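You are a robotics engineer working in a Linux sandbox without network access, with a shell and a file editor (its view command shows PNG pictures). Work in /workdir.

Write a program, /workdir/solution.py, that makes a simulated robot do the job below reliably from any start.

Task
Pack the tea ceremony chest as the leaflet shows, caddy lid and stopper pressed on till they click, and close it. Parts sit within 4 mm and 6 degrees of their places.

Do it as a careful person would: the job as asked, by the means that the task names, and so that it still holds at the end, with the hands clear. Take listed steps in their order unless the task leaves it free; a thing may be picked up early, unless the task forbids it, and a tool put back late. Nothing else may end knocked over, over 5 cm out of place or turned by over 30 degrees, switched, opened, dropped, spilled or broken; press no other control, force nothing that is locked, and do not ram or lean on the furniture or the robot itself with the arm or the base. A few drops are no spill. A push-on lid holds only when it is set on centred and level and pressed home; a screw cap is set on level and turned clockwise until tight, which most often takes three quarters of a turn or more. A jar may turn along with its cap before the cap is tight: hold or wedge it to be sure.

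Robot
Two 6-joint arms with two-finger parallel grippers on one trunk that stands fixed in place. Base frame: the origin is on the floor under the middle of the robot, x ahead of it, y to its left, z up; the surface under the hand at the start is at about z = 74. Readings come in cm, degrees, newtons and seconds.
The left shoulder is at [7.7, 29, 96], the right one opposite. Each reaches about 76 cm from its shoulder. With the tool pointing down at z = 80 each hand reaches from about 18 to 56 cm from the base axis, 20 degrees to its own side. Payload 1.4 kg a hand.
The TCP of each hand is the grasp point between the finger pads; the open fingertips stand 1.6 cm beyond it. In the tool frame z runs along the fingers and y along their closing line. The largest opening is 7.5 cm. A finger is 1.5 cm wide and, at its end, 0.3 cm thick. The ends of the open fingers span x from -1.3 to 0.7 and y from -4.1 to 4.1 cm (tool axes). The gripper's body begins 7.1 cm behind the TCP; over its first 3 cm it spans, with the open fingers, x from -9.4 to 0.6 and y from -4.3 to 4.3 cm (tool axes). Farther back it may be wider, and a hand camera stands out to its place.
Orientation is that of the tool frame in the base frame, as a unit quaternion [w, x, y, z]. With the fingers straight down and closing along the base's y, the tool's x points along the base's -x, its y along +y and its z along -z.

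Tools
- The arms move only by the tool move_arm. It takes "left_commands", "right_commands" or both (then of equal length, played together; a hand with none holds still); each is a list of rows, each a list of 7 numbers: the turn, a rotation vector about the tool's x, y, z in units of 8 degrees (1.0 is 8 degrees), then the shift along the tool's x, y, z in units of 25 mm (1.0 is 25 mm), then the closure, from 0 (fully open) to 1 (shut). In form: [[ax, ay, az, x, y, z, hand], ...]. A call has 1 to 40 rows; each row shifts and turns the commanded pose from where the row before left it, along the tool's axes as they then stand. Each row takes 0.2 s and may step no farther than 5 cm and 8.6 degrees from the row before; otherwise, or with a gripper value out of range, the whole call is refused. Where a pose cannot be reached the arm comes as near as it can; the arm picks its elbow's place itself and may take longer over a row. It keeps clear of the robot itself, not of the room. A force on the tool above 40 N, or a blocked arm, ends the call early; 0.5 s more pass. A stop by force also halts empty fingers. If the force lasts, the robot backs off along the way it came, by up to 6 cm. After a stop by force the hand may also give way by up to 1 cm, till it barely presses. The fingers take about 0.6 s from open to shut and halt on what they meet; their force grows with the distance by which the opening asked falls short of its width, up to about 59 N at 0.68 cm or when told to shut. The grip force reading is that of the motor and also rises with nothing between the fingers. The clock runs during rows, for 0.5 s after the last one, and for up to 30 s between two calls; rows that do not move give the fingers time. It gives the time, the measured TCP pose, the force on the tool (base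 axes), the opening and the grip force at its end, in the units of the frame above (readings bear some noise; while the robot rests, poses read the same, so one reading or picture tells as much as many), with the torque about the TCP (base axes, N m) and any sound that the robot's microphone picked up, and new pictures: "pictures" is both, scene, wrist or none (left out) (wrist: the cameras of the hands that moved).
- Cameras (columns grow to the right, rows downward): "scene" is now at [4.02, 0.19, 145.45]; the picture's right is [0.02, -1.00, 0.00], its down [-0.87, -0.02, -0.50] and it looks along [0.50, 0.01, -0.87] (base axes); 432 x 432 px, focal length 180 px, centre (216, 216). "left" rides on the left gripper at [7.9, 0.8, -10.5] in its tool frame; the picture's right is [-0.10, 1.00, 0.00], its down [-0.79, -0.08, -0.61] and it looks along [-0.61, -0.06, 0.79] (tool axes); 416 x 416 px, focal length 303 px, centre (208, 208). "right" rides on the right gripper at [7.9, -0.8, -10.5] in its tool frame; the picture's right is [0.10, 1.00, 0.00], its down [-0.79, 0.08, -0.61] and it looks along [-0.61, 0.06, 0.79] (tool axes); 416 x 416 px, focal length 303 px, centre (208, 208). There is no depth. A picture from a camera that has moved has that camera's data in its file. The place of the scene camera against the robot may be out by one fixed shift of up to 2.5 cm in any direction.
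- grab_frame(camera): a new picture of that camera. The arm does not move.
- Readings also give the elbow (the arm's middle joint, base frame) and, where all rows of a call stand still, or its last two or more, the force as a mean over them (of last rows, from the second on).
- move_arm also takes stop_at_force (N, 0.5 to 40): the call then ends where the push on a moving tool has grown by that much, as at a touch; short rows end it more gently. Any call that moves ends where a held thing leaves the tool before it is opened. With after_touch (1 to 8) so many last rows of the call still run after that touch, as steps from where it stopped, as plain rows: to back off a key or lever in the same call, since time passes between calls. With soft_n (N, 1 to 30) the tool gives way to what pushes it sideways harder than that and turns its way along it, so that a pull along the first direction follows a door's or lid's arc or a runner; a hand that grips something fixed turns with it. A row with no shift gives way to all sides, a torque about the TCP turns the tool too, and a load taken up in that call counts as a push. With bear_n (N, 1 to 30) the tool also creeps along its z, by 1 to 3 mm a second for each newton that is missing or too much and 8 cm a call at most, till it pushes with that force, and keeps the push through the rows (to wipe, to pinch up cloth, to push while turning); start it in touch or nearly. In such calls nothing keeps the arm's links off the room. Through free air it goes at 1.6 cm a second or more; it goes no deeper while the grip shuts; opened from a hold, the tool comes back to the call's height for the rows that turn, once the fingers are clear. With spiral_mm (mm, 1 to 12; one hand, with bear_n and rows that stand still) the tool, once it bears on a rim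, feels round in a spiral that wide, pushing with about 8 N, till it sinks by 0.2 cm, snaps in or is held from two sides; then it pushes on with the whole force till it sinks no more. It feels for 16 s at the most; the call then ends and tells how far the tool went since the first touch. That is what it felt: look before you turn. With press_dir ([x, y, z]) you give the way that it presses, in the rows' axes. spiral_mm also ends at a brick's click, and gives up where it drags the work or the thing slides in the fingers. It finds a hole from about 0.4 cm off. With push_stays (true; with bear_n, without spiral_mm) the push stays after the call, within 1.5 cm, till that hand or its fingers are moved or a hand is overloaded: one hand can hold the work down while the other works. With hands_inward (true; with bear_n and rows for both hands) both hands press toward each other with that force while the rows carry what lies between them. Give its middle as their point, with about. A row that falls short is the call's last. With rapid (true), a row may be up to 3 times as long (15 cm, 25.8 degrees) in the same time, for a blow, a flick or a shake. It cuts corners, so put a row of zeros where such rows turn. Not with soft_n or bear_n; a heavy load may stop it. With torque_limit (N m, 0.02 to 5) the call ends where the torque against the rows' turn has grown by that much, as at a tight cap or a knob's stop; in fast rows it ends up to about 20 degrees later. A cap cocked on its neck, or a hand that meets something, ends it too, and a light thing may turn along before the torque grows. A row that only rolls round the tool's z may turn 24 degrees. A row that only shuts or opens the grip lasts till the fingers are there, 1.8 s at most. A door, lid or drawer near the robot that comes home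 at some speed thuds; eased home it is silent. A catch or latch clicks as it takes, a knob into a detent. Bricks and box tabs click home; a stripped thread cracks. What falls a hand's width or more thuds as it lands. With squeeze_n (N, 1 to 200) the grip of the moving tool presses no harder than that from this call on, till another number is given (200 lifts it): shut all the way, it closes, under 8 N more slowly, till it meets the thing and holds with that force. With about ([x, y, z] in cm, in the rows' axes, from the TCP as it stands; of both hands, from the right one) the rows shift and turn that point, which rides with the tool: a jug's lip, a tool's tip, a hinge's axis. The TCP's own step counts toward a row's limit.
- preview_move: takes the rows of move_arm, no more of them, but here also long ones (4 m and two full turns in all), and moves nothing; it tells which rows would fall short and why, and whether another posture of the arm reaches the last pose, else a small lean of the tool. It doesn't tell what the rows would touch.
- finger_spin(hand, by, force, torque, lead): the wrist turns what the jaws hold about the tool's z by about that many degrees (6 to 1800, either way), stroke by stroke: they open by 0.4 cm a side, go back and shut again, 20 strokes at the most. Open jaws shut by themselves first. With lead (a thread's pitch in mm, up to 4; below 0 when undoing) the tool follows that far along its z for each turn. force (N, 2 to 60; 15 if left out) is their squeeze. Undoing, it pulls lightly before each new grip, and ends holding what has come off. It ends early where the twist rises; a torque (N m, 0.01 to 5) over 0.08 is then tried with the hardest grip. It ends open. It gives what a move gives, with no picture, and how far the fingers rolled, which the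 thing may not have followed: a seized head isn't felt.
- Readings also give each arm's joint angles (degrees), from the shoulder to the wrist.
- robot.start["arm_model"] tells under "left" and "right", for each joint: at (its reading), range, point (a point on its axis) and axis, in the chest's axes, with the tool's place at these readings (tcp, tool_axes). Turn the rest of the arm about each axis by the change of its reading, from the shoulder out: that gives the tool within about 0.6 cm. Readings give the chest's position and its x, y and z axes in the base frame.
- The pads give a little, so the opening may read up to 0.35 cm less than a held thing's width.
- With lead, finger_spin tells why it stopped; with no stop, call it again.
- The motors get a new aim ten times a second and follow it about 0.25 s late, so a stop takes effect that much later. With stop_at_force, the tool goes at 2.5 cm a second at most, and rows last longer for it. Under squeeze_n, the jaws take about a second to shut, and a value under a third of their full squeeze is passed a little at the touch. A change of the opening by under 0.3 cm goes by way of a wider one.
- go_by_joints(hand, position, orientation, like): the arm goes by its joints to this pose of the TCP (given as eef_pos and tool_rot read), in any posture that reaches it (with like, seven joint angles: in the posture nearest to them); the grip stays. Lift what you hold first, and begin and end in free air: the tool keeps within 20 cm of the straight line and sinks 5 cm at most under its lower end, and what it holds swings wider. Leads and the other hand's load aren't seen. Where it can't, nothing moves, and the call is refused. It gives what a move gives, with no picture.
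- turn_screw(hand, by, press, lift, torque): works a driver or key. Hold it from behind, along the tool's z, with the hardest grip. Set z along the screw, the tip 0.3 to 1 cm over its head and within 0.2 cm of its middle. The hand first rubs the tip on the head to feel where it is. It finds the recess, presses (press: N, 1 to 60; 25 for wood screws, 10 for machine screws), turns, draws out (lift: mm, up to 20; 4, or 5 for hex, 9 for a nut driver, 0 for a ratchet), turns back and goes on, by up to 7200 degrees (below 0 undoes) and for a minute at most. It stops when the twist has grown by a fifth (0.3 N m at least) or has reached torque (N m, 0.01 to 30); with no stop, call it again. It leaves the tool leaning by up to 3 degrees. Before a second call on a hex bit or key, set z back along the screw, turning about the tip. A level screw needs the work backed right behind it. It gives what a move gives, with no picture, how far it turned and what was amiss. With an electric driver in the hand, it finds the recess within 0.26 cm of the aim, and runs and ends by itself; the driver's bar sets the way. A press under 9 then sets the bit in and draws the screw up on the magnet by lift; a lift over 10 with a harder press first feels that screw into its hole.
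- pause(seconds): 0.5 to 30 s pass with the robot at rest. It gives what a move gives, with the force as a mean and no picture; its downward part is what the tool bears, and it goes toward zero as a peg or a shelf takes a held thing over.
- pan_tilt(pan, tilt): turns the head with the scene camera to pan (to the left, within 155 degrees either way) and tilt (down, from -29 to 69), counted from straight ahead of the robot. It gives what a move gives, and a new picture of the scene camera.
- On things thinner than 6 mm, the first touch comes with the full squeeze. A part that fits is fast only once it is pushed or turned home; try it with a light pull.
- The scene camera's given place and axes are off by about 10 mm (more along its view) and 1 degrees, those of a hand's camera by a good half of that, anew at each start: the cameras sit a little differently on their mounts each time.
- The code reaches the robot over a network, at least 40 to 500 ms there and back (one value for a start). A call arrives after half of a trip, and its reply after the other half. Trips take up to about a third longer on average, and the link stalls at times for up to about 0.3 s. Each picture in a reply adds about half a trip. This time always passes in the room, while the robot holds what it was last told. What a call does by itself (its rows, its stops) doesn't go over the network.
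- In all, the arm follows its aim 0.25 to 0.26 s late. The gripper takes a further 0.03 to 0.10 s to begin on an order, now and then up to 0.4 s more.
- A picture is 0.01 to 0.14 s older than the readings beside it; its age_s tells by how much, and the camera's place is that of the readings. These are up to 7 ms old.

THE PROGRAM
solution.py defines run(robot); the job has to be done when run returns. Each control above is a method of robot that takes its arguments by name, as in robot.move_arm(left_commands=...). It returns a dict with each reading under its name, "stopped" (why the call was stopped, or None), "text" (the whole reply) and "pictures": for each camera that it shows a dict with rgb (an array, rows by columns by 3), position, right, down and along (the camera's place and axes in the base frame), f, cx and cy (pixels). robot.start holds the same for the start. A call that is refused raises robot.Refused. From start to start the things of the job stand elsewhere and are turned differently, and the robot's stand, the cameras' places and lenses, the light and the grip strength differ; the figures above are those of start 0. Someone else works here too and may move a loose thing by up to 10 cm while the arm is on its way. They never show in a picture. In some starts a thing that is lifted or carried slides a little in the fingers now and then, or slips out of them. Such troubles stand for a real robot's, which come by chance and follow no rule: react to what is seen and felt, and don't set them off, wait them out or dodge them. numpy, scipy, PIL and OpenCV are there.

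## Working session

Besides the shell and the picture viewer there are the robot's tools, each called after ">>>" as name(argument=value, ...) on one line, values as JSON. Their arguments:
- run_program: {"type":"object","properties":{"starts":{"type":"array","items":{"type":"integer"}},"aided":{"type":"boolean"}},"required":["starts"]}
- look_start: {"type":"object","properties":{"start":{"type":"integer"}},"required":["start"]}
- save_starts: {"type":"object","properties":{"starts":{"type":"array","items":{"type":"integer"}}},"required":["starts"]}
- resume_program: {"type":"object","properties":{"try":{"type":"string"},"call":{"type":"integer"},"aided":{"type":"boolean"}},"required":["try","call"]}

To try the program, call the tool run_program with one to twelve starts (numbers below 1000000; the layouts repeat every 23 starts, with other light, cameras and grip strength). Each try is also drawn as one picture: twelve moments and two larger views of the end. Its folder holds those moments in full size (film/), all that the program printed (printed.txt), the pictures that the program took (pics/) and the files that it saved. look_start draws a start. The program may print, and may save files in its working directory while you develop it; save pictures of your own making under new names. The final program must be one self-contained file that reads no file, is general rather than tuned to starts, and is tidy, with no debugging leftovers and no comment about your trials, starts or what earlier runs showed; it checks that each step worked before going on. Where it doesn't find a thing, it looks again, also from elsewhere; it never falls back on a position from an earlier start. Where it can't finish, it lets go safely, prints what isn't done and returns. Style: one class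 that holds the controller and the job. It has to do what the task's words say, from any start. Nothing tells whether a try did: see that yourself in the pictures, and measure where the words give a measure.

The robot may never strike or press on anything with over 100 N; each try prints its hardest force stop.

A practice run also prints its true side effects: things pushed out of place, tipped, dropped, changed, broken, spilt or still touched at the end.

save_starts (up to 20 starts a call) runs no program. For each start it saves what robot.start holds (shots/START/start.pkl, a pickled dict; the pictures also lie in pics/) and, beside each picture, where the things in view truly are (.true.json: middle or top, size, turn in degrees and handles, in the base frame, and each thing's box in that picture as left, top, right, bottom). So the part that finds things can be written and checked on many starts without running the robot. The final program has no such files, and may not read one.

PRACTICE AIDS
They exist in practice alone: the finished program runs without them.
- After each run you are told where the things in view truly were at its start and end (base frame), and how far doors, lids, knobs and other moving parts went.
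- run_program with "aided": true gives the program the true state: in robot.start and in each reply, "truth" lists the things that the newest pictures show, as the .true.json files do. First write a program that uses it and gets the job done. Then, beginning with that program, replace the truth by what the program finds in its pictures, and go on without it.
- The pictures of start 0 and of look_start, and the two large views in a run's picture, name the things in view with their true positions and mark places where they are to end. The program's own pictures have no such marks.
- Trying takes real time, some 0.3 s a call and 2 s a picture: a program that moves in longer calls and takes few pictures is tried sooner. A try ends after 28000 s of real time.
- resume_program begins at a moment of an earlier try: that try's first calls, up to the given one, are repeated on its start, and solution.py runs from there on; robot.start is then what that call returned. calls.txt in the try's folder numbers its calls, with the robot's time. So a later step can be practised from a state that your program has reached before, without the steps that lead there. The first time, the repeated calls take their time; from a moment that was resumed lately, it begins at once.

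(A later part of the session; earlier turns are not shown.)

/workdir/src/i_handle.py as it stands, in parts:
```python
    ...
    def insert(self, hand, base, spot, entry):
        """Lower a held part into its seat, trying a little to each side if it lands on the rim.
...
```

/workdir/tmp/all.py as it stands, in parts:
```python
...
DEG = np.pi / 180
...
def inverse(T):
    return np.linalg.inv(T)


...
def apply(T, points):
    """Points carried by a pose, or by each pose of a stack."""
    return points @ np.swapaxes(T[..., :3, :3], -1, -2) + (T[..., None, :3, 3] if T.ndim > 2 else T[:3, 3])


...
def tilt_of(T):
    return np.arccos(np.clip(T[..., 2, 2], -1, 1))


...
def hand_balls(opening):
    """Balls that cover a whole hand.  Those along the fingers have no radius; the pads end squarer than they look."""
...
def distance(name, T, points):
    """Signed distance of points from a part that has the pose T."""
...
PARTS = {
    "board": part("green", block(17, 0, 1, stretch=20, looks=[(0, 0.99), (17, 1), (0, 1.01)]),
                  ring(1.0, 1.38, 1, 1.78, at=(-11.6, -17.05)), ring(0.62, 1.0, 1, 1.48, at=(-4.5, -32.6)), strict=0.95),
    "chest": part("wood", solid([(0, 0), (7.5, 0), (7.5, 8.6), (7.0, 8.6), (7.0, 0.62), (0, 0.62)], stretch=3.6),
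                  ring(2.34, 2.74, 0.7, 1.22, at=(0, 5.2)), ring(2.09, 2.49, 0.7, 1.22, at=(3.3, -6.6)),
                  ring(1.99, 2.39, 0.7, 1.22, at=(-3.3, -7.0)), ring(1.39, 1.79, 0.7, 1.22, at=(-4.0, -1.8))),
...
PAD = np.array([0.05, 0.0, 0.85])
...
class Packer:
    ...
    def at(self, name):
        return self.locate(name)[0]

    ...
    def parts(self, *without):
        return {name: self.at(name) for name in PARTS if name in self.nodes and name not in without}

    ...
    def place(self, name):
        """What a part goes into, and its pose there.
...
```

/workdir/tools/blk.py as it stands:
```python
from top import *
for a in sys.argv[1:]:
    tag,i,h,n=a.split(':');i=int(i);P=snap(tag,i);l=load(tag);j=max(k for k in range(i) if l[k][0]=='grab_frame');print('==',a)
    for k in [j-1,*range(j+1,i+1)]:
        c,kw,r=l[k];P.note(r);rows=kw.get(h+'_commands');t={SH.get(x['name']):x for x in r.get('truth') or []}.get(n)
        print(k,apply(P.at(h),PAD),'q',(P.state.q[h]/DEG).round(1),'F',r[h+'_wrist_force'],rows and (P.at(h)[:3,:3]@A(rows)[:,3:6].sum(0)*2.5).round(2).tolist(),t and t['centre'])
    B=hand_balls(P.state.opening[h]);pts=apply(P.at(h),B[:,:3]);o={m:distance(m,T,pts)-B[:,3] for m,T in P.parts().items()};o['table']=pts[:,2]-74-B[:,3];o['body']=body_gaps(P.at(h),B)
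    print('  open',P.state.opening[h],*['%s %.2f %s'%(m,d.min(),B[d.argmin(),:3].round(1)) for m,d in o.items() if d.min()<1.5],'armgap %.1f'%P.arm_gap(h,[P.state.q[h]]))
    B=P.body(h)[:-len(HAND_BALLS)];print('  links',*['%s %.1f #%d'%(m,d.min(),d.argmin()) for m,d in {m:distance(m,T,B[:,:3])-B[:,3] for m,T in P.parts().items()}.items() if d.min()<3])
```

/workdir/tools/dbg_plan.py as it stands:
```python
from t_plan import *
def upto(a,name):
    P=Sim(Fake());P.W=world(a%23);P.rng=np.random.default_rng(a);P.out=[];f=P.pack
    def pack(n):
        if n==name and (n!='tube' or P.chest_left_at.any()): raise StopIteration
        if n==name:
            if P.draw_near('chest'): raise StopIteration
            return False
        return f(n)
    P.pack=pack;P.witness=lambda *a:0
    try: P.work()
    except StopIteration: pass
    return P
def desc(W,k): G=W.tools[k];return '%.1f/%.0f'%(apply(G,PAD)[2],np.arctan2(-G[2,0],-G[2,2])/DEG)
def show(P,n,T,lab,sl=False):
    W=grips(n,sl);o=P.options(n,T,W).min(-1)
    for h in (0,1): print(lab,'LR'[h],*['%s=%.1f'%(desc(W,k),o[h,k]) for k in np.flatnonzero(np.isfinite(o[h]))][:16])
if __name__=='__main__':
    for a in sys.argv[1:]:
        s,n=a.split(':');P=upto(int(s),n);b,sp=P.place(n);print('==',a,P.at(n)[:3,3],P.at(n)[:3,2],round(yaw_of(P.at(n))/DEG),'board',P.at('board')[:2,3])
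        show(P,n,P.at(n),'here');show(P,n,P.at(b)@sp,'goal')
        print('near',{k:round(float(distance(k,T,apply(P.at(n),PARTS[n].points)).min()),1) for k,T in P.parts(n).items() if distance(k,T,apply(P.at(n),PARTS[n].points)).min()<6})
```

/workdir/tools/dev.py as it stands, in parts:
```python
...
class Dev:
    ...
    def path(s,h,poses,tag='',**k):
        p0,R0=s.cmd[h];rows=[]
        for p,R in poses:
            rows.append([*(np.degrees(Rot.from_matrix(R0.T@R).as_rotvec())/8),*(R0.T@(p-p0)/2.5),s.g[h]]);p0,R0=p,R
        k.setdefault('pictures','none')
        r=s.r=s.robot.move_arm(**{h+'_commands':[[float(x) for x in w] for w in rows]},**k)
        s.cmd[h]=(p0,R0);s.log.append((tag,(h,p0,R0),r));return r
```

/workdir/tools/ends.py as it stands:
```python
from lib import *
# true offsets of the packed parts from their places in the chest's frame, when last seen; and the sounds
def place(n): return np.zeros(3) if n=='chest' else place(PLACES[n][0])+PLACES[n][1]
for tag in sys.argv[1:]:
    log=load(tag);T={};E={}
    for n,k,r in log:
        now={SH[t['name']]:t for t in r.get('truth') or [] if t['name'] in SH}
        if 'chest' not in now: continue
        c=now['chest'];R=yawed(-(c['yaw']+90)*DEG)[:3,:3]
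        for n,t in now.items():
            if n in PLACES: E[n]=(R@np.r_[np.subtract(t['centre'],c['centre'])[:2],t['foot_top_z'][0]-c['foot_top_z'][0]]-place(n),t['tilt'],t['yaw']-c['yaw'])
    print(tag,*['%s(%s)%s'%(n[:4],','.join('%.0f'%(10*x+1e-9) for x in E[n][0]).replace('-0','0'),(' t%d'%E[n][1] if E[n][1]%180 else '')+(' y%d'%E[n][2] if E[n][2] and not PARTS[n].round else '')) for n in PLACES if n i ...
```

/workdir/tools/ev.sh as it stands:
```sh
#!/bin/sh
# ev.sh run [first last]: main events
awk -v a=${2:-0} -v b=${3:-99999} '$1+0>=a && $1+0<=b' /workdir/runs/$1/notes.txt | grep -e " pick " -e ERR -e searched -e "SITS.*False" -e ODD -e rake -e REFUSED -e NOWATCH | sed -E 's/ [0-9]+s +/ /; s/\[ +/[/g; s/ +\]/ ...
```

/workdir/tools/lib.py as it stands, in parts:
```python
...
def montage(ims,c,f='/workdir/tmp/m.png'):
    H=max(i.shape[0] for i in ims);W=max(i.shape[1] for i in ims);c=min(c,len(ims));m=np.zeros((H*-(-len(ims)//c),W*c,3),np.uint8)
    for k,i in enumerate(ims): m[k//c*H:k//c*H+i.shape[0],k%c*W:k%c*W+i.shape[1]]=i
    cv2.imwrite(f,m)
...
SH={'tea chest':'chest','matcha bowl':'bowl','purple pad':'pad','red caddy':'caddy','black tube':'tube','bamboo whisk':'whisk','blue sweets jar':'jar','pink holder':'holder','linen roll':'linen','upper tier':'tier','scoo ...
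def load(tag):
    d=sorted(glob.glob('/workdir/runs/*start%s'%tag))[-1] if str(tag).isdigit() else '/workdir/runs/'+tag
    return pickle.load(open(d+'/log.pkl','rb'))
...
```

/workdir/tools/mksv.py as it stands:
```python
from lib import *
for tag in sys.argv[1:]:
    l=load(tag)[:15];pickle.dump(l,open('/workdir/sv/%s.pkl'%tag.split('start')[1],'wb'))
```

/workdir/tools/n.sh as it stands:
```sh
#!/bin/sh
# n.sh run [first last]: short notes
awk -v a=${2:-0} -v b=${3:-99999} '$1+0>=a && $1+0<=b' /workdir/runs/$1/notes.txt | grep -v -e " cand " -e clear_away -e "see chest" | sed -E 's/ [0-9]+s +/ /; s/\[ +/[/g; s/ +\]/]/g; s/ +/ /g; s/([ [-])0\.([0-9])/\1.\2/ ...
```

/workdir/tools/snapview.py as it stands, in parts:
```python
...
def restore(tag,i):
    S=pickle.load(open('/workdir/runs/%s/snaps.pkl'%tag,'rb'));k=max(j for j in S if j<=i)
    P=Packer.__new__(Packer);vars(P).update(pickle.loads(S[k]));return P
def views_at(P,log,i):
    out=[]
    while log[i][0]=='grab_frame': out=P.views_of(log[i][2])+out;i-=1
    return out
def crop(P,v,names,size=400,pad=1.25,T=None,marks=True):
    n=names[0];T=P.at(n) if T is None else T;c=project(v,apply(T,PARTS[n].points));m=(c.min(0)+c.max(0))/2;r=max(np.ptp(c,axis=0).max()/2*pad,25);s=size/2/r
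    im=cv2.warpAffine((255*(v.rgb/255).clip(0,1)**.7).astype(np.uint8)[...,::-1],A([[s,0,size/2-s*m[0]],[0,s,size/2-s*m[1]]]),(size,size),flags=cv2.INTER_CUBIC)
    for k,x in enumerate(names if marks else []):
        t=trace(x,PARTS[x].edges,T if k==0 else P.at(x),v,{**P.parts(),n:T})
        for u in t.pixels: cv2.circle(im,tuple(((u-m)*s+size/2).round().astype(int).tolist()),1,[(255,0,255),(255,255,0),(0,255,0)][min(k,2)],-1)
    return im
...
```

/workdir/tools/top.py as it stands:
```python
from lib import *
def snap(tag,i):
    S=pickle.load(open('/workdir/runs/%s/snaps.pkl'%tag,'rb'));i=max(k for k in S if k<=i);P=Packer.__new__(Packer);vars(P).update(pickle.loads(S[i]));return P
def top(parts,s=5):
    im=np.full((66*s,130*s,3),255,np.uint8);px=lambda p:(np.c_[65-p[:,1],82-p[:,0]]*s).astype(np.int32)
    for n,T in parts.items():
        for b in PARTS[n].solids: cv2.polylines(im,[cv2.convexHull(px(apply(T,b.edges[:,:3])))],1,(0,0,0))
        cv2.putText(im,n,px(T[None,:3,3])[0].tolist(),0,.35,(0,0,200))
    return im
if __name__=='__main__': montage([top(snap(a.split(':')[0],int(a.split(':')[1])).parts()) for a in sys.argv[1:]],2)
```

>>> run_program(starts=[17,16,5,18,23,27,30,34,36,42,25,29], aided=true)

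```text
start 17: the program ran to its end; ended at 630 s after 332 calls; force stops 0; side effects: none; picture: runs/029_start17/film.png
truly, at the start (base frame, cm): tea chest middle [58.0, 7.0, 79.3], turned -90.0 degrees; matcha bowl middle [56.3, -12.5, 77.8], turned -90.0 degrees; purple pad middle [63.8, -28.2, 75.4], turned -160.0 degrees; red caddy middle [45.0, -10.6, 76.6], turned 154.0 degrees; black tube middle [32.9, -22.2, 77.5], turned -1.0 degrees; bamboo whisk middle [61.4, -20.4, 78.4], turned 81.0 degrees; blue sweets jar middle [30.8, -11.3, 77.0], turned 82.0 degrees; pink holder middle [30.4, 36.5, 75.3], turned -88.0 degrees; linen roll middle [34.5, -33.7, 74.9], turned 0.0 degrees; upper tier middle [58.0, 32.2, 76.6], turned -90.0 degrees; scoop case middle [45.5, 34.5, 75.8], turned -90.0 degrees; folded hand fan middle [38.0, 33.0, 75.8], turned -90.0 degrees; chest lid middle [40.0, 7.0, 76.3], turned -90.0 degrees; caddy lid middle [39.0, -37.9, 75.0], turned 148.0 degrees; straw stopper middle [54.5, -29.2, 76.1], turned -117.0 degrees; green work board middle [49.5, 7.0, 74.9], turned -90.0 degrees
truly, at the end (base frame, cm): tea chest middle [41.6, 4.3, 79.3], turned -89.0 degrees; matcha bowl middle [41.4, 9.6, 78.4], turned -61.0 degrees; purple pad middle [64.7, -27.9, 75.4], turned -162.0 degrees; red caddy middle [45.0, -10.6, 76.6], turned 154.0 degrees; black tube middle [44.8, -2.2, 78.1], turned -2.0 degrees; bamboo whisk middle [61.4, -20.4, 78.4], turned 81.0 degrees; blue sweets jar middle [38.3, -2.8, 78.1], turned 144.0 degrees; pink holder middle [37.6, 2.5, 77.6], turned 28.0 degrees; linen roll middle [34.5, -33.7, 74.9], turned 0.0 degrees; upper tier middle [58.0, 32.2, 76.6], turned -90.0 degrees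; scoop case middle [45.3, 34.4, 75.8], turned -89.0 degrees; folded hand fan middle [38.0, 33.0, 75.8], turned -90.0 degrees; chest lid middle [34.4, 61.9, 75.3], turned 45.0 degrees; caddy lid middle [39.0, -37.9, 75.0], turned 148.0 degrees; straw stopper middle [38.3, -2.8, 81.0], turned -77.0 degrees; green work board middle [49.5, 7.0, 74.9], turned -90.0 degrees
Trying again: the bowl slipped out of the fingers
Trying again: there is no room to set the pad down
Trying again: there is no room to set the pad down
Trying again: there is no room to set the pad down
Trying again: there is no room to set the pad down
Trying again: there is no room to set the pad down
Trying again: there is no room to set the pad down
Trying again: there is no room to set the pad down
Trying again: there is no room to set the pad down
Stopped: the pad could not be brought to its place.  Not done: pad, whisk, caddy, linen, cap, tier, fan, case, lid.
calls 333 real 1334 cpu 112

start 16: the program ran to its end; ended at 1072 s after 735 calls; force stops 0; side effects: none; picture: runs/029_start16/film.png
truly, at the start (base frame, cm): tea chest middle [58.0, -3.0, 79.3], turned -90.0 degrees; matcha bowl middle [60.2, -22.1, 77.8], turned -55.0 degrees; purple pad middle [60.8, -43.5, 74.4], turned 179.0 degrees; red caddy middle [46.9, -19.0, 76.6], turned -54.0 degrees; black tube middle [43.7, -45.4, 76.5], turned 27.0 degrees; bamboo whisk middle [38.7, -27.2, 78.4], turned 119.0 degrees; blue sweets jar middle [34.3, -17.9, 77.5], turned -115.0 degrees; pink holder middle [46.0, 11.4, 77.0], turned -59.0 degrees; linen roll middle [54.4, -46.5, 77.0], turned -100.0 degrees; upper tier middle [58.0, 22.2, 76.6], turned -90.0 degrees; scoop case middle [45.5, 24.5, 75.8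], turned -90.0 degrees; folded hand fan middle [36.8, 20.8, 75.8], turned 121.0 degrees; chest lid middle [40.0, -3.0, 76.3], turned -90.0 degrees; caddy lid middle [67.7, -40.5, 75.5], turned 157.0 degrees; straw stopper middle [56.8, -37.1, 76.1], turned -34.0 degrees; green work board middle [49.5, -3.0, 74.9], turned -90.0 degrees
truly, at the end (base frame, cm): tea chest middle [39.6, -2.0, 79.3], turned -90.0 degrees; upper tier middle [39.5, -2.0, 84.6], turned -91.0 degrees; chest lid middle [39.5, -2.1, 86.9], turned -91.0 degrees; green work board middle [49.5, -3.0, 74.9], turned -90.0 degrees
Trying again: the cap is not where it was
The chest is packed and closed.
calls 736 real 2094 cpu 148

start 5: the program ran to its end; ended at 959 s after 674 calls; force stops 0; side effects: none; picture: runs/029_start5/film.png
truly, at the start (base frame, cm): tea chest middle [57.2, 9.5, 79.3], turned -89.0 degrees; matcha bowl middle [53.7, -9.0, 77.8], turned 8.0 degrees; red caddy middle [66.0, -40.5, 75.6], turned 48.0 degrees; black tube middle [48.6, -29.5, 77.0], turned -32.0 degrees; bamboo whisk middle [33.9, -26.0, 78.4], turned -164.0 degrees; blue sweets jar middle [39.5, -21.2, 77.5], turned 176.0 degrees; pink holder middle [32.0, 27.4, 77.0], turned -46.0 degrees; linen roll middle [54.0, -18.6, 78.0], turned -5.0 degrees; upper tier middle [56.6, 34.7, 76.6], turned -89.0 degrees; scoop case middle [44.1, 36.7, 75.8], turned -89.0 degrees; folded hand fan middle [36.6, 35.0, 75.8], turned -89.0 degrees; chest lid middle [39.2, 9.0, 76.3], turned -89.0 degrees; caddy lid middle [36.2, -34.2, 75.0], turned -140.0 degrees; straw stopper middle [32.5, -17.3, 76.1], turned 49.0 degrees; green work board middle [48.7, 9.3, 74.9], turned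 -89.0 degrees
truly, at the end (base frame, cm): tea chest middle [36.5, 6.5, 79.3], turned -88.0 degrees; upper tier middle [36.5, 6.5, 84.6], turned -89.0 degrees; chest lid middle [36.6, 6.4, 86.9], turned -89.0 degrees; green work board middle [48.7, 9.3, 74.9], turned -89.0 degrees
Trying again: the lid is not where it was
The chest is packed and closed.
calls 675 real 1896 cpu 111

start 18: the program ran to its end; ended at 1303 s after 697 calls; force stops 0; side effects: none; picture: runs/029_start18/film.png
truly, at the start (base frame, cm): tea chest middle [53.0, -3.0, 79.3], turned -90.0 degrees; matcha bowl middle [51.3, -22.5, 77.8], turned -90.0 degrees; purple pad middle [61.4, -39.6, 75.4], turned -31.0 degrees; red caddy middle [40.8, -20.0, 76.6], turned -90.0 degrees; black tube middle [29.0, -44.1, 76.5], turned -113.0 degrees; bamboo whisk middle [44.7, -43.6, 77.4], turned 103.0 degrees; blue sweets jar middle [31.8, -33.8, 77.5], turned 166.0 degrees; pink holder middle [27.9, 29.3, 77.0], turned -71.0 degrees; linen roll middle [46.1, -33.1, 78.0], turned -160.0 degrees; upper tier middle [53.0, 22.2, 76.6], turned -90.0 degrees; scoop case middle [41.5, 20.8, 75.8], turned 88.0 degrees; folded hand fan middle [36.1, 19.0, 75.8], turned -91.0 degrees; chest lid middle [35.0, -3.0, 76.3], turned -90.0 degrees; caddy lid middle [69.4, -28.7, 75.0], turned 15.0 degrees; straw stopper middle [36.5, -36.9, 76.1], turned -85.0 degrees; green work board middle [44.5, -3.0, 74.9], turned -90.0 degrees
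truly, at the end (base frame, cm): tea chest middle [40.4, -2.2, 79.3], turned -91.0 degrees; upper tier middle [40.5, -2.2, 84.6], turned -91.0 degrees; chest lid middle [40.6, -2.3, 86.9], turned -91.0 degrees; green work board middle [44.5, -3.0, 74.9], turned -90.0 degrees
The chest is packed and closed.
calls 698 real 2302 cpu 130

start 23: the program ran to its end; ended at 1135 s after 653 calls; force stops 0; side effects: none; picture: runs/029_start23/film.png
truly, at the start (base frame, cm): tea chest middle [53.0, 2.0, 79.3], turned -90.0 degrees; matcha bowl middle [50.7, -19.8, 77.8], turned -92.0 degrees; purple pad middle [61.2, -28.2, 75.4], turned -44.0 degrees; red caddy middle [35.5, -21.2, 76.6], turned -111.0 degrees; black tube middle [36.3, -37.4, 76.9], turned 83.0 degrees; bamboo whisk middle [30.2, -30.0, 78.4], turned -21.0 degrees; blue sweets jar middle [27.6, -19.4, 77.5], turned 174.0 degrees; pink holder middle [26.1, 27.4, 76.0], turned -70.0 degrees; linen roll middle [52.1, -37.2, 77.0], turned 94.0 degrees; upper tier middle [53.0, 27.2, 76.6], turned -90.0 degrees; scoop case middle [38.1, 36.6, 75.8], turned 78.0 degrees; folded hand fan middle [33.0, 28.0, 75.8], turned -90.0 degrees; chest lid middle [35.0, 2.0, 76.3], turned -90.0 degrees; caddy lid middle [44.8, -36.5, 75.6], turned 123.0 degrees; straw stopper middle [63.8, -33.7, 75.1], turned -162.0 degrees; green work board middle [44.5, 2.0, 74.9], turned -90.0 degrees
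truly, at the end (base frame, cm): tea chest middle [39.4, -1.3, 79.3], turned -91.0 degrees; upper tier middle [39.3, -1.2, 84.6], turned -91.0 degrees; chest lid middle [39.3, -1.2, 86.9], turned -91.0 degrees; green work board middle [44.5, 2.0, 74.9], turned -90.0 degrees
The chest is packed and closed.
calls 654 real 2067 cpu 134

start 27: the program ran to its end; ended at 1294 s after 775 calls; force stops 0; side effects: none; picture: runs/029_start27/film.png
truly, at the start (base frame, cm): tea chest middle [52.6, 4.6, 79.3], turned -88.0 degrees; matcha bowl middle [41.2, -40.4, 76.8], turned 0.0 degrees; purple pad middle [50.6, -25.0, 75.4], turned 70.0 degrees; red caddy middle [41.0, -12.7, 76.6], turned -88.0 degrees; black tube middle [33.2, -23.7, 77.5], turned -147.0 degrees; bamboo whisk middle [56.7, -14.9, 78.4], turned -71.0 degrees; blue sweets jar middle [48.7, -15.3, 77.5], turned -86.0 degrees; pink holder middle [25.1, 19.8, 76.0], turned -29.0 degrees; linen roll middle [57.6, -22.7, 78.0], turned -177.0 degrees; upper tier middle [51.8, 29.8, 76.6], turned -88.0 degrees; scoop case middle [39.2, 31.7, 75.8], turned -88.0 degrees; folded hand fan middle [35.4, 31.8, 75.8], turned 96.0 degrees; chest lid middle [34.6, 4.1, 76.3], turned -88.0 degrees; caddy lid middle [62.5, -37.5, 75.0], turned -80.0 degrees; straw stopper middle [29.9, -30.8, 76.1], turned 174.0 degrees; green work board middle [44.1, 4.4, 74.9], turned -88.0 degrees
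truly, at the end (base frame, cm): tea chest middle [41.5, 2.0, 79.3], turned -88.0 degrees; upper tier middle [41.5, 1.9, 84.6], turned -88.0 degrees; chest lid middle [41.5, 1.9, 86.9], turned -88.0 degrees; green work board middle [44.1, 4.4, 74.9], turned -88.0 degrees
Trying again: the stopper is not where it was
Trying again: the stopper lies where no grip brings it to its place
Trying again: the stopper lies where no grip brings it to its place
The chest is packed and closed.
calls 776 real 2345 cpu 185

start 30: the program ran to its end; ended at 487 s after 259 calls; force stops 0; side effects: none; picture: runs/029_start30/film.png
truly, at the start (base frame, cm): tea chest middle [53.0, 2.0, 79.3], turned -90.0 degrees; matcha bowl middle [55.7, -18.6, 77.8], turned -18.0 degrees; red caddy middle [38.7, -23.2, 76.6], turned -91.0 degrees; black tube middle [55.2, -32.6, 77.5], turned 94.0 degrees; bamboo whisk middle [25.7, -25.4, 77.4], turned -9.0 degrees; blue sweets jar middle [29.1, -18.9, 77.5], turned 172.0 degrees; pink holder middle [28.3, 33.9, 77.0], turned -53.0 degrees; linen roll middle [32.9, -29.9, 78.0], turned -105.0 degrees; upper tier middle [53.0, 27.2, 76.6], turned -90.0 degrees; scoop case middle [39.2, 38.7, 75.8], turned 70.0 degrees; folded hand fan middle [33.0, 28.0, 75.8], turned -90.0 degrees; chest lid middle [35.0, 2.0, 76.3], turned -90.0 degrees; caddy lid middle [41.1, -41.7, 75.0], turned 90.0 degrees; straw stopper middle [54.8, -40.5, 75.1], turned -151.0 degrees; green work board middle [44.5, 2.0, 74.9], turned -90.0 degrees
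truly, at the end (base frame, cm): tea chest middle [39.2, -1.3, 79.3], turned -91.0 degrees; matcha bowl middle [39.2, 3.9, 78.4], turned 21.0 degrees; purple pad middle [62.9, -33.3, 75.0], turned 101.0 degrees; red caddy middle [38.7, -23.2, 76.6], turned -91.0 degrees; black tube middle [42.3, -8.0, 78.1], turned 83.0 degrees; bamboo whisk middle [25.7, -25.4, 77.4], turned -9.0 degrees; blue sweets jar middle [35.8, -8.3, 78.1], turned -150.0 degrees; pink holder middle [35.1, -3.0, 77.6], turned -119.0 degrees; linen roll middle [32.9, -29.9, 78.0], turned -105.0 degrees; upper tier middle [53.0, 27.2, 76.6], turned -90.0 degrees; scoop case middle [39.2, 38.7, 75.8], turned 70.0 degrees; folded hand fan middle [33.0, 28.0, 75.8], turned -90.0 degrees; chest lid middle [37.5, 57.0, 75.3], turned 45.0 degrees; caddy lid middle [41.1, -41.7, 75.0], turned 90.0 degrees; straw stopper middle [35.8, -8.3, 81.0], turned -99.0 degrees; green work board middle [44.5, 2.0, 74.9], turned -90.0 degrees
Trying again: there is no room to set the pad down
Trying again: there is no room to set the pad down
Trying again: there is no room to set the pad down
Trying again: there is no room to set the pad down
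Trying again: there is no room to set the pad down
Trying again: there is no room to set the pad down
Trying again: there is no room to set the pad down
Trying again: there is no room to set the pad down
Stopped: the pad could not be brought to its place.  Not done: pad, whisk, caddy, linen, cap, tier, fan, case, lid.
calls 260 real 1078 cpu 67

start 34: the program ran to its end; ended at 1202 s after 678 calls; force stops 0; side effects: none; picture: runs/029_start34/film.png
truly, at the start (base frame, cm): tea chest middle [53.0, 2.0, 79.3], turned -90.0 degrees; matcha bowl middle [50.1, -17.5, 77.8], turned 106.0 degrees; purple pad middle [45.6, -40.9, 74.4], turned 66.0 degrees; red caddy middle [63.1, -27.1, 76.1], turned 46.0 degrees; black tube middle [31.5, -26.8, 77.5], turned 132.0 degrees; bamboo whisk middle [53.2, -41.5, 77.4], turned -123.0 degrees; blue sweets jar middle [38.8, -16.4, 77.5], turned -100.0 degrees; pink holder middle [38.2, 24.3, 77.0], turned -147.0 degrees; linen roll middle [25.2, -26.1, 77.0], turned 70.0 degrees; upper tier middle [53.0, 27.2, 76.6], turned -90.0 degrees; scoop case middle [38.8, 37.2, 75.8], turned 99.0 degrees; folded hand fan middle [30.1, 30.9, 75.8], turned -100.0 degrees; chest lid middle [35.0, 2.0, 76.3], turned -90.0 degrees; caddy lid middle [30.0, -36.1, 75.7], turned 139.0 degrees; straw stopper middle [43.8, -34.9, 76.1], turned 135.0 degrees; green work board middle [44.5, 2.0, 74.9], turned -90.0 degrees
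truly, at the end (base frame, cm): tea chest middle [40.7, -0.8, 79.3], turned -90.0 degrees; upper tier middle [40.6, -0.8, 84.6], turned -90.0 degrees; chest lid middle [40.6, -0.9, 86.9], turned -90.0 degrees; green work board middle [44.5, 2.0, 74.9], turned -90.0 degrees
Trying again: the caddy is not where it was
The chest is packed and closed.
calls 679 real 2243 cpu 161

start 36: the program ran to its end; ended at 1134 s after 653 calls; force stops 0; side effects: none; picture: runs/029_start36/film.png
truly, at the start (base frame, cm): tea chest middle [53.0, 2.0, 79.3], turned -90.0 degrees; matcha bowl middle [51.3, -17.5, 77.8], turned -90.0 degrees; purple pad middle [61.3, -25.1, 75.4], turned -166.0 degrees; red caddy middle [50.4, -27.5, 76.6], turned 82.0 degrees; black tube middle [63.2, -36.3, 76.9], turned -174.0 degrees; bamboo whisk middle [37.3, -36.7, 77.4], turned -38.0 degrees; blue sweets jar middle [34.3, -19.3, 77.5], turned 22.0 degrees; pink holder middle [39.6, 27.0, 77.0], turned 178.0 degrees; linen roll middle [26.1, -21.7, 77.0], turned -97.0 degrees; upper tier middle [53.0, 27.2, 76.6], turned -90.0 degrees; scoop case middle [39.7, 39.2, 75.8], turned -95.0 degrees; folded hand fan middle [31.2, 33.4, 75.8], turned -103.0 degrees; chest lid middle [35.0, 2.0, 76.3], turned -90.0 degrees; caddy lid middle [47.1, -43.1, 75.0], turned 10.0 degrees; straw stopper middle [37.7, -28.9, 76.1], turned 83.0 degrees; green work board middle [44.5, 2.0, 74.9], turned -90.0 degrees
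truly, at the end (base frame, cm): tea chest middle [40.8, -0.7, 79.3], turned -88.0 degrees; upper tier middle [40.7, -0.8, 84.6], turned -88.0 degrees; chest lid middle [40.7, -0.8, 86.9], turned -88.0 degrees; green work board middle [44.5, 2.0, 74.9], turned -90.0 degrees
Trying again: the jar slipped out of the fingers
The chest is packed and closed.
calls 654 real 2072 cpu 153

start 42: the program ran to its end; ended at 889 s after 650 calls; force stops 0; side effects: none; picture: runs/029_start42/film.png
truly, at the start (base frame, cm): tea chest middle [53.0, 2.0, 79.3], turned -90.0 degrees; matcha bowl middle [60.7, -38.7, 76.8], turned -40.0 degrees; purple pad middle [57.3, -27.4, 75.4], turned -179.0 degrees; red caddy middle [33.7, -23.4, 76.6], turned 32.0 degrees; black tube middle [34.7, -38.2, 76.5], turned -48.0 degrees; bamboo whisk middle [25.7, -34.8, 77.4], turned -102.0 degrees; blue sweets jar middle [55.2, -17.9, 77.5], turned 180.0 degrees; pink holder middle [28.0, 24.7, 77.0], turned -166.0 degrees; linen roll middle [45.7, -17.1, 78.0], turned 163.0 degrees; upper tier middle [53.0, 27.2, 76.6], turned -90.0 degrees; scoop case middle [40.5, 29.5, 75.8], turned -90.0 degrees; folded hand fan middle [33.0, 28.0, 75.8], turned -90.0 degrees; chest lid middle [35.0, 2.0, 76.3], turned -90.0 degrees; caddy lid middle [48.5, -41.0, 75.0], turned 113.0 degrees; straw stopper middle [47.8, -13.8, 76.1], turned -80.0 degrees; green work board middle [44.5, 2.0, 74.9], turned -90.0 degrees
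truly, at the end (base frame, cm): tea chest middle [41.4, 0.0, 79.3], turned -90.0 degrees; upper tier middle [41.4, -0.1, 84.6], turned -90.0 degrees; chest lid middle [41.3, -0.2, 86.9], turned -90.0 degrees; green work board middle [44.5, 2.0, 74.9], turned -90.0 degrees
The chest is packed and closed.
calls 651 real 1804 cpu 107

start 25: the program ran to its end; ended at 1133 s after 744 calls; force stops 0; side effects: none; picture: runs/029_start25/film.png
truly, at the start (base frame, cm): tea chest middle [53.0, 2.0, 79.3], turned -90.0 degrees; matcha bowl middle [51.3, -17.5, 77.8], turned -90.0 degrees; purple pad middle [31.9, -27.4, 75.4], turned 138.0 degrees; red caddy middle [43.9, -31.4, 76.6], turned 148.0 degrees; bamboo whisk middle [41.9, -24.7, 78.4], turned 21.0 degrees; blue sweets jar middle [55.7, -25.9, 77.5], turned 77.0 degrees; pink holder middle [32.0, 26.6, 77.0], turned -1.0 degrees; linen roll middle [28.5, -18.9, 78.0], turned 17.0 degrees; upper tier middle [53.0, 27.2, 76.6], turned -90.0 degrees; scoop case middle [38.5, 33.2, 75.8], turned 74.0 degrees; folded hand fan middle [25.6, 26.6, 74.9], turned 85.0 degrees; chest lid middle [35.0, 2.0, 76.3], turned -90.0 degrees; caddy lid middle [41.5, -39.4, 75.0], turned -33.0 degrees; straw stopper middle [35.8, -22.3, 76.1], turned -92.0 degrees; green work board middle [44.5, 2.0, 74.9], turned -90.0 degrees
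truly, at the end (base frame, cm): tea chest middle [39.7, -0.8, 79.3], turned -90.0 degrees; upper tier middle [39.7, -0.9, 84.6], turned 90.0 degrees; chest lid middle [39.8, -0.9, 86.9], turned -90.0 degrees; green work board middle [44.5, 2.0, 74.9], turned -90.0 degrees
Trying again: the chest is not where it was
Trying again: the fan lies where no grip brings it to its place
Trying again: the fan is blocked from this side
Trying again: the fan is blocked from this side
The chest is packed and closed.
calls 745 real 2073 cpu 170

start 29: the program ran to its end; ended at 886 s after 642 calls; force stops 0; side effects: none; picture: runs/029_start29/film.png
truly, at the start (base frame, cm): tea chest middle [58.0, -3.0, 79.3], turned -90.0 degrees; matcha bowl middle [45.0, -43.1, 76.8], turned -175.0 degrees; purple pad middle [74.7, -43.2, 74.4], turned -30.0 degrees; red caddy middle [32.8, -19.0, 76.6], turned -10.0 degrees; black tube middle [61.0, -36.6, 77.5], turned -28.0 degrees; bamboo whisk middle [56.6, -22.7, 78.4], turned 67.0 degrees; blue sweets jar middle [47.0, -18.3, 77.5], turned 131.0 degrees; pink holder middle [30.5, 23.5, 76.0], turned -127.0 degrees; linen roll middle [57.2, -43.4, 77.0], turned 148.0 degrees; upper tier middle [58.0, 22.2, 76.6], turned -90.0 degrees; scoop case middle [46.4, 27.4, 75.8], turned 85.0 degrees; folded hand fan middle [40.8, 18.3, 75.8], turned -80.0 degrees; chest lid middle [40.0, -3.0, 76.3], turned -90.0 degrees; caddy lid middle [45.8, -28.0, 76.0], turned -90.0 degrees; straw stopper middle [34.2, -25.0, 76.1], turned -85.0 degrees; green work board middle [49.5, -3.0, 74.9], turned -90.0 degrees
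truly, at the end (base frame, cm): tea chest middle [40.3, -3.1, 79.3], turned -91.0 degrees; upper tier middle [40.3, -3.2, 84.6], turned -90.0 degrees; chest lid middle [40.3, -3.3, 86.9], turned -90.0 degrees; green work board middle [49.5, -3.0, 74.9], turned -90.0 degrees
The chest is packed and closed.
calls 643 real 1794 cpu 114
```

```bash
cd /workdir/tools; python ends.py $(for s in 16 5 18 23 27 34 36 42 25 29; do echo 029_start$s; done) | sed -E 's/[a-z]+\(-?[0-2],-?[0-2],-?[01]\) ?//g'; for s in 17 30; do a=$(grep "== pad" ../runs/029_start$s/notes.txt | cut -d' ' -f1); ./n.sh 029_start$s $a $((a+30)) | cut -c1-150 | head -12; done; python mksv.py $(for s in 5 18 23 27 30 34 36 42 25 29; do echo 029_start$s; done)
```

```text
029_start16 line(-2,3,0) y-1 y-1 y-1 y-1 ['snap', 'snap']
029_start5 y-1 y-1 y-1 y-1 ['snap', 'snap']
029_start18 ['snap', 'snap']
029_start23 whis(2,3,0) ['snap', 'pop', 'snap', 'snap']
029_start27 whis(2,3,0) ['snap', 'snap']
029_start34 ['snap', 'snap']
029_start36 ['snap', 'snap']
029_start42 y-1 ['snap', 'snap']
029_start25 y180 ['snap', 'snap']
029_start29 whis(0,3,0) y1 y1 ['snap', 'snap']
313 == pad pack
313 pick pad right h1.1 p25 last at [62.9 -28.32 74.99] t0 TRUE [63.8, -28.2, 75.4] 0
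316 see pad True r84/97 
318 see pad True r77/103 
321 settle 2 [-.04 .1 .02]
322 picked pad True w 4.09
324 see pad True r65/78 r88/76 
324 ERR move there is no room to set the pad down
325 ERR recover there is no room to set the pad down
326 ERR recover there is no room to set the pad down
326 ERR recover there is no room to set the pad down
326 ERR recover there is no room to set the pad down
241 == pad pack
241 pick pad right h1.0 p50 stage at [62.38 -33.99 74.68] t19 TRUE [62.6, -33.4, 75.1] 20
244 see pad True r79/81 
246 see pad True r86/81 
249 settle 2 [-.04 -.03 .05]
250 picked pad True w 4.05
252 see pad True r98/58 
252 ERR move there is no room to set the pad down
253 ERR recover there is no room to set the pad down
253 ERR recover there is no room to set the pad down
253 ERR recover there is no room to set the pad down
253 ERR recover there is no room to set the pad down
```

```bash
cd /workdir/tools && rm -f ../tmp/m.png; cat > ../tmp/q.py <<'E'
import sys;sys.path.insert(0,'/workdir/tools')
from snapview import *
ims=[]
for tag,I in (('029_start17',(318,324)),('029_start30',(246,252))):
  log=load(tag)
  for i in I:
    P=restore(tag,i);L=inverse(P.at('pad'))@P.at('right');b=hand_balls(4.8);p=apply(L,b[:,:3])
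    t={SH.get(x['name']):x for x in log[i][2].get('truth') or []}.get('pad')
    print(tag,i,apply(L,PAD),'axis',L[:3,2],'ydir',L[:3,1],'lowest %.2f'%p[:,2].min(),'tilt %.0f'%(tilt_of(P.at('pad'))/DEG),apply(P.at('pad'),PARTS['pad'].middle),t and (t['centre'],t['tilt']))
    ims+=[crop(P,v,['pad'],380,1.6) for v in views_at(P,log,i)]
montage(ims,4)
E
python ../tmp/q.py
```

```text
029_start17 318 [-0.05 -0.11  2.88] axis [-0.   -0.42 -0.91] ydir [ 1.  0. -0.] lowest 1.96 tilt 1 [ 62.95 -28.22  75.41] ([63.8, -28.2, 75.4], 0)
029_start17 324 [-0.02  0.43  0.86] axis [-0.09 -0.39 -0.92] ydir [ 1.   0.  -0.1] lowest -0.28 tilt 7 [ 63.54 -27.94  80.14] ([64.1, -28.0, 80.2], 7)
029_start30 246 [-0.56  0.1   2.6 ] axis [ 0.77 -0.14 -0.63] ydir [0.19 0.98 0.  ] lowest 1.68 tilt 20 [ 62.52 -34.01  75.11] ([62.6, -33.4, 75.1], 20)
029_start30 252 [-0.24  0.04  0.6 ] axis [ 0.75 -0.14 -0.65] ydir [ 0.17  0.98 -0.01] lowest -0.34 tilt 19 [ 62.63 -33.96  79.77] ([62.8, -33.3, 79.7], 20)
```

View /workdir/tmp/m.png

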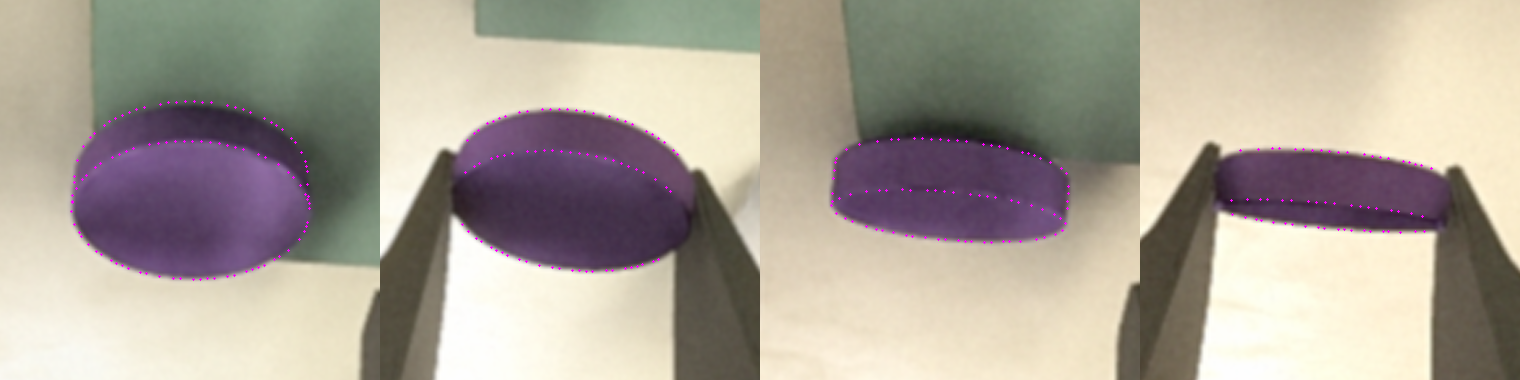

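```bash
cd /workdir/tools && a=$(grep pop ../runs/029_start23/notes.txt | cut -d' ' -f1); ./n.sh 029_start23 $((a-12)) $((a+12)) | cut -c1-150 | grep -v "see jar"; echo; ./ev.sh 029_start27 | grep -e stopper -e snap; echo;  ./ev.sh 029_start25 | grep -e fan; grep -h "cand stopper" ../runs/029_start27/notes.txt | cut -c1-130
```

```text
273 see stopper True l85/8 r73/42 bel [-.04 -.28 4.5] t1.1 TRUE [-.29 -.31 4.58] t2
276 see stopper True l89/10 r55/33 l92/11 r57/34 l93/11 r35/25 bel [-.01 .22 1.63] t0.6 TRUE [-.3 .19 1.68] t1
277 settle 1 [.01 .07 .1]
279 see stopper True l41/8 r75/17 l45/12 r76/17 l40/18 r96/15 bel [.13 .23 1.14] t0.8 TRUE [-.2 .2 1.18] t1
280 @dipped tool [-0. .06 .54] F [.6, -1.0, .9] bel [.03 .07 .55] t1.2 TRUE [-.3 .09 .58] t2
281 @lowered tool [.1 .09 .03] F [-.2, .8, 2.1] bel [.15 .13 .03] t0.7 TRUE [-.1 .1 .08] t1
282 ODD {'heard': 'snap'}
282 @press 3 tool [-.51 .03 2.45] F [3.5, 1.8, 1.3] bel [.14 .12 -.02] t0.6 TRUE [-0. .1 .08] t1
283 ODD {'heard': 'pop'}
284 ODD {'heard': 'snap'}
285 == pad pack
285 pick pad right h1.1 p20 last at [61.01 -28.66 75.] t1 TRUE [61.2, -28.2, 75.4] 0
288 see pad True r86/100 
290 see pad True r82/105 
295 settle 4 [.2 .02 .01]

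213 pick stopper right h1.7 p15 last at [29.1 -30.5 75.] t0 TRUE [29.9 -30.8 76.1] 0
216 ERR pick the stopper is not where it was
226 searched stopper 9 [36.5 -29.8 75.8] TRUE [38.4 -30.1 75.9]
226 rake stopper
226 ERR rake the stopper lies where no grip brings it to its place
235 searched stopper 9 [36.6 -29.8 75.8] TRUE [38.4 -30.1 75.9]
235 rake stopper
235 ERR rake the stopper lies where no grip brings it to its place
244 searched stopper 9 [36.6 -29.8 75.9] TRUE [38.4 -30.1 75.9]
244 pick stopper right h1.1 p90 stage at [36.6 -29.8 75.9] t90 TRUE [38.4 -30.1 75.9] 90
264 pick stopper right h1.8 p55 stage at [33.9 -48.9 74.7] t84 TRUE [35.2 -48.5 74.9] 90
289 pick stopper left h1.8 p15 last at [29.3 21.3 74.9] t0 TRUE [30.4 20.9 76.1] 0
315 ODD {'heard': 'snap'}
557 ODD {'heard': 'snap'}

506 rake fan
506 ERR rake the fan lies where no grip brings it to its place
526 searched fan 19 [25.9 26.4 74.6] TRUE [25.6 26.6 74.9]
526 pick fan left h0.8 p60 stage at [25.9 26.4 74.6] t81 TRUE [25.6 26.6 74.9] 90
538 ERR pick the fan is blocked from this side
548 searched fan 9 [24.5 26.6 74.9] TRUE [25.6 26.6 74.9]
548 pick fan left h0.8 p-45 stage at [24.5 26.6 74.9] t90 TRUE [25.6 26.6 74.9] 90
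558 ERR pick the fan is blocked from this side
576 searched fan 18 [25.9 26.4 74.5] TRUE [25.6 26.6 74.9]
576 pick fan left h0.8 p70 stage at [25.9 26.4 74.5] t81 TRUE [25.6 26.6 74.9] 90
609 searched fan 9 [46.2 26.9 75.] TRUE [46.6 26.9 75.8]
609 pick fan left h1.5 p15 last at [46.2 26.9 75.] t2 TRUE [46.6 26.9 75.8] 0
14 49s    cand stopper 0.75 [ 29.2 -30.6  75. ] t0
226 436s    cand stopper 0.64 [ 36.6 -29.8  75.9] t89
235 461s    cand stopper 0.63 [ 36.6 -29.9  75.9] t90
244 485s    cand stopper 0.63 [ 36.6 -29.8  75.9] t90
```

```bash
cd /workdir/tools && cat moves.py | head -20; python moves.py 029_start27 2>&1 | head -12; python blk.py 029_start25:538:left:fan 029_start25:558:left:fan | cut -c1-150 | awk 'NR<5 || /open|links|==/ || (NR>13 && NR<18)'; cat > why.py <<'E'
from dbg_plan import *
from snapview import restore
for a in sys.argv[1:]:
    tag,i,n=a.split(':');P=restore(tag,int(i));b,sp=P.place(n);print('==',a,P.at(n)[:3,3],P.at(n)[:3,2],P.at(n)[:3,1])
    show(P,n,P.at(n),'here')
    print('near',{k:round(float(distance(k,T,apply(P.at(n),PARTS[n].points)).min()),1) for k,T in P.parts(n).items() if distance(k,T,apply(P.at(n),PARTS[n].points)).min()<8})
E
python why.py 029_start27:250:stopper 029_start25:506:fan
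```

```text
from lib import *
# moves.py run part...: when the truth of a part changed
l=load(sys.argv[1])
for name in sys.argv[2:]:
    last=None
    for i,(n,k,r) in enumerate(l):
        for t in r.get('truth') or []:
            if SH.get(t['name'])==name:
                if last is None or norm(A(t['centre'])-last['centre'])>.25 or abs(t['yaw']-last['yaw'])>1.5: print(name,i,t['centre'],t['yaw'],t['tilt']);last=t
== 029_start25:538:left:fan
530 [25.24 26.53 77.37] q [  9.6  13.1 140.8  37.  103.   94.5] F [-0.4, 0.4, 0.8] [-0.45, -0.24, -2.94] [25.6, 26.6, 74.9]
532 [25.47 26.36 76.22] q [  9.8  15.3 141.6  33.2 102.8  94.2] F [0.2, 1.0, 6.2] [-0.12, -0.22, -1.47] [25.6, 26.6, 74.9]
533 [25.38 26.37 76.28] q [ 10.   15.2 141.5  33.6 103.   94.6] F [0.6, 1.9, -0.7] [0.12, 0.1, 0.61] [25.6, 26.6, 74.9]
  open 4.16 board 0.12 [ 0.6 -2.2  1.6] fan 1.15 [-0.7 -2.1  1.6] table 1.12 [ 0.6 -2.2  1.6] armgap 44.6
  links
== 029_start25:558:left:fan
554 [25.12 26.56 75.71] q [ 24.1  10.6 151.1  17.1  90.8 -71. ] F [-0.9, -1.5, 8.2] [0.19, -0.13, -1.63] [25.6, 26.6, 74.9]
555 [25.14 26.54 75.78] q [ 24.6  10.6 151.1  17.2  91.4 -70.6] F [-0.3, 1.8, -0.7] [0.29, -0.15, 0.72] [25.6, 26.6, 74.9]
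556 [25.13 26.55 75.67] q [ 24.3  10.9 151.   17.   91.2 -70.8] F [-4.9, -1.8, 9.7] [-0.09, -0.03, -0.71] [25.6, 26.6, 74.9]
557 [25.23 26.58 75.8 ] q [ 25.1  10.8 150.9  17.2  92.2 -70.1] F [-0.1, 0.9, 0.1] [0.07, 0.02, 0.68] [25.6, 26.6, 74.9]
  open 4.16 board 0.05 [-0.7  2.1  1.6] fan 1.23 [-0.7 -2.1  1.6] table 0.96 [-0.7 -2.2  1.6] armgap 42.9
  links
== 029_start27:250:stopper [ 36.68 -29.86  75.86] [1.   0.08 0.01] [-0.08  0.98  0.2 ]
here L
here R 1.8/65=3.7 1.8/70=2.6 1.8/75=2.0 1.8/80=2.3 1.8/85=2.6 1.8/90=2.5 1.8/95=2.5 1.8/100=2.2 1.8/105=2.0 1.8/110=2.1 1.8/115=2.4 1.8/120=2.5 1.8/125=2.8 1.8/130=3.0 1.1/65=3.9 1.0/70=2.9
near {'board': 0.0}
== 029_start25:506:fan [24.57 26.73 74.65] [ 0.96 -0.08  0.26] [-0.08 -1.    0.  ]
here L
here R
near {'board': 0.2}
```

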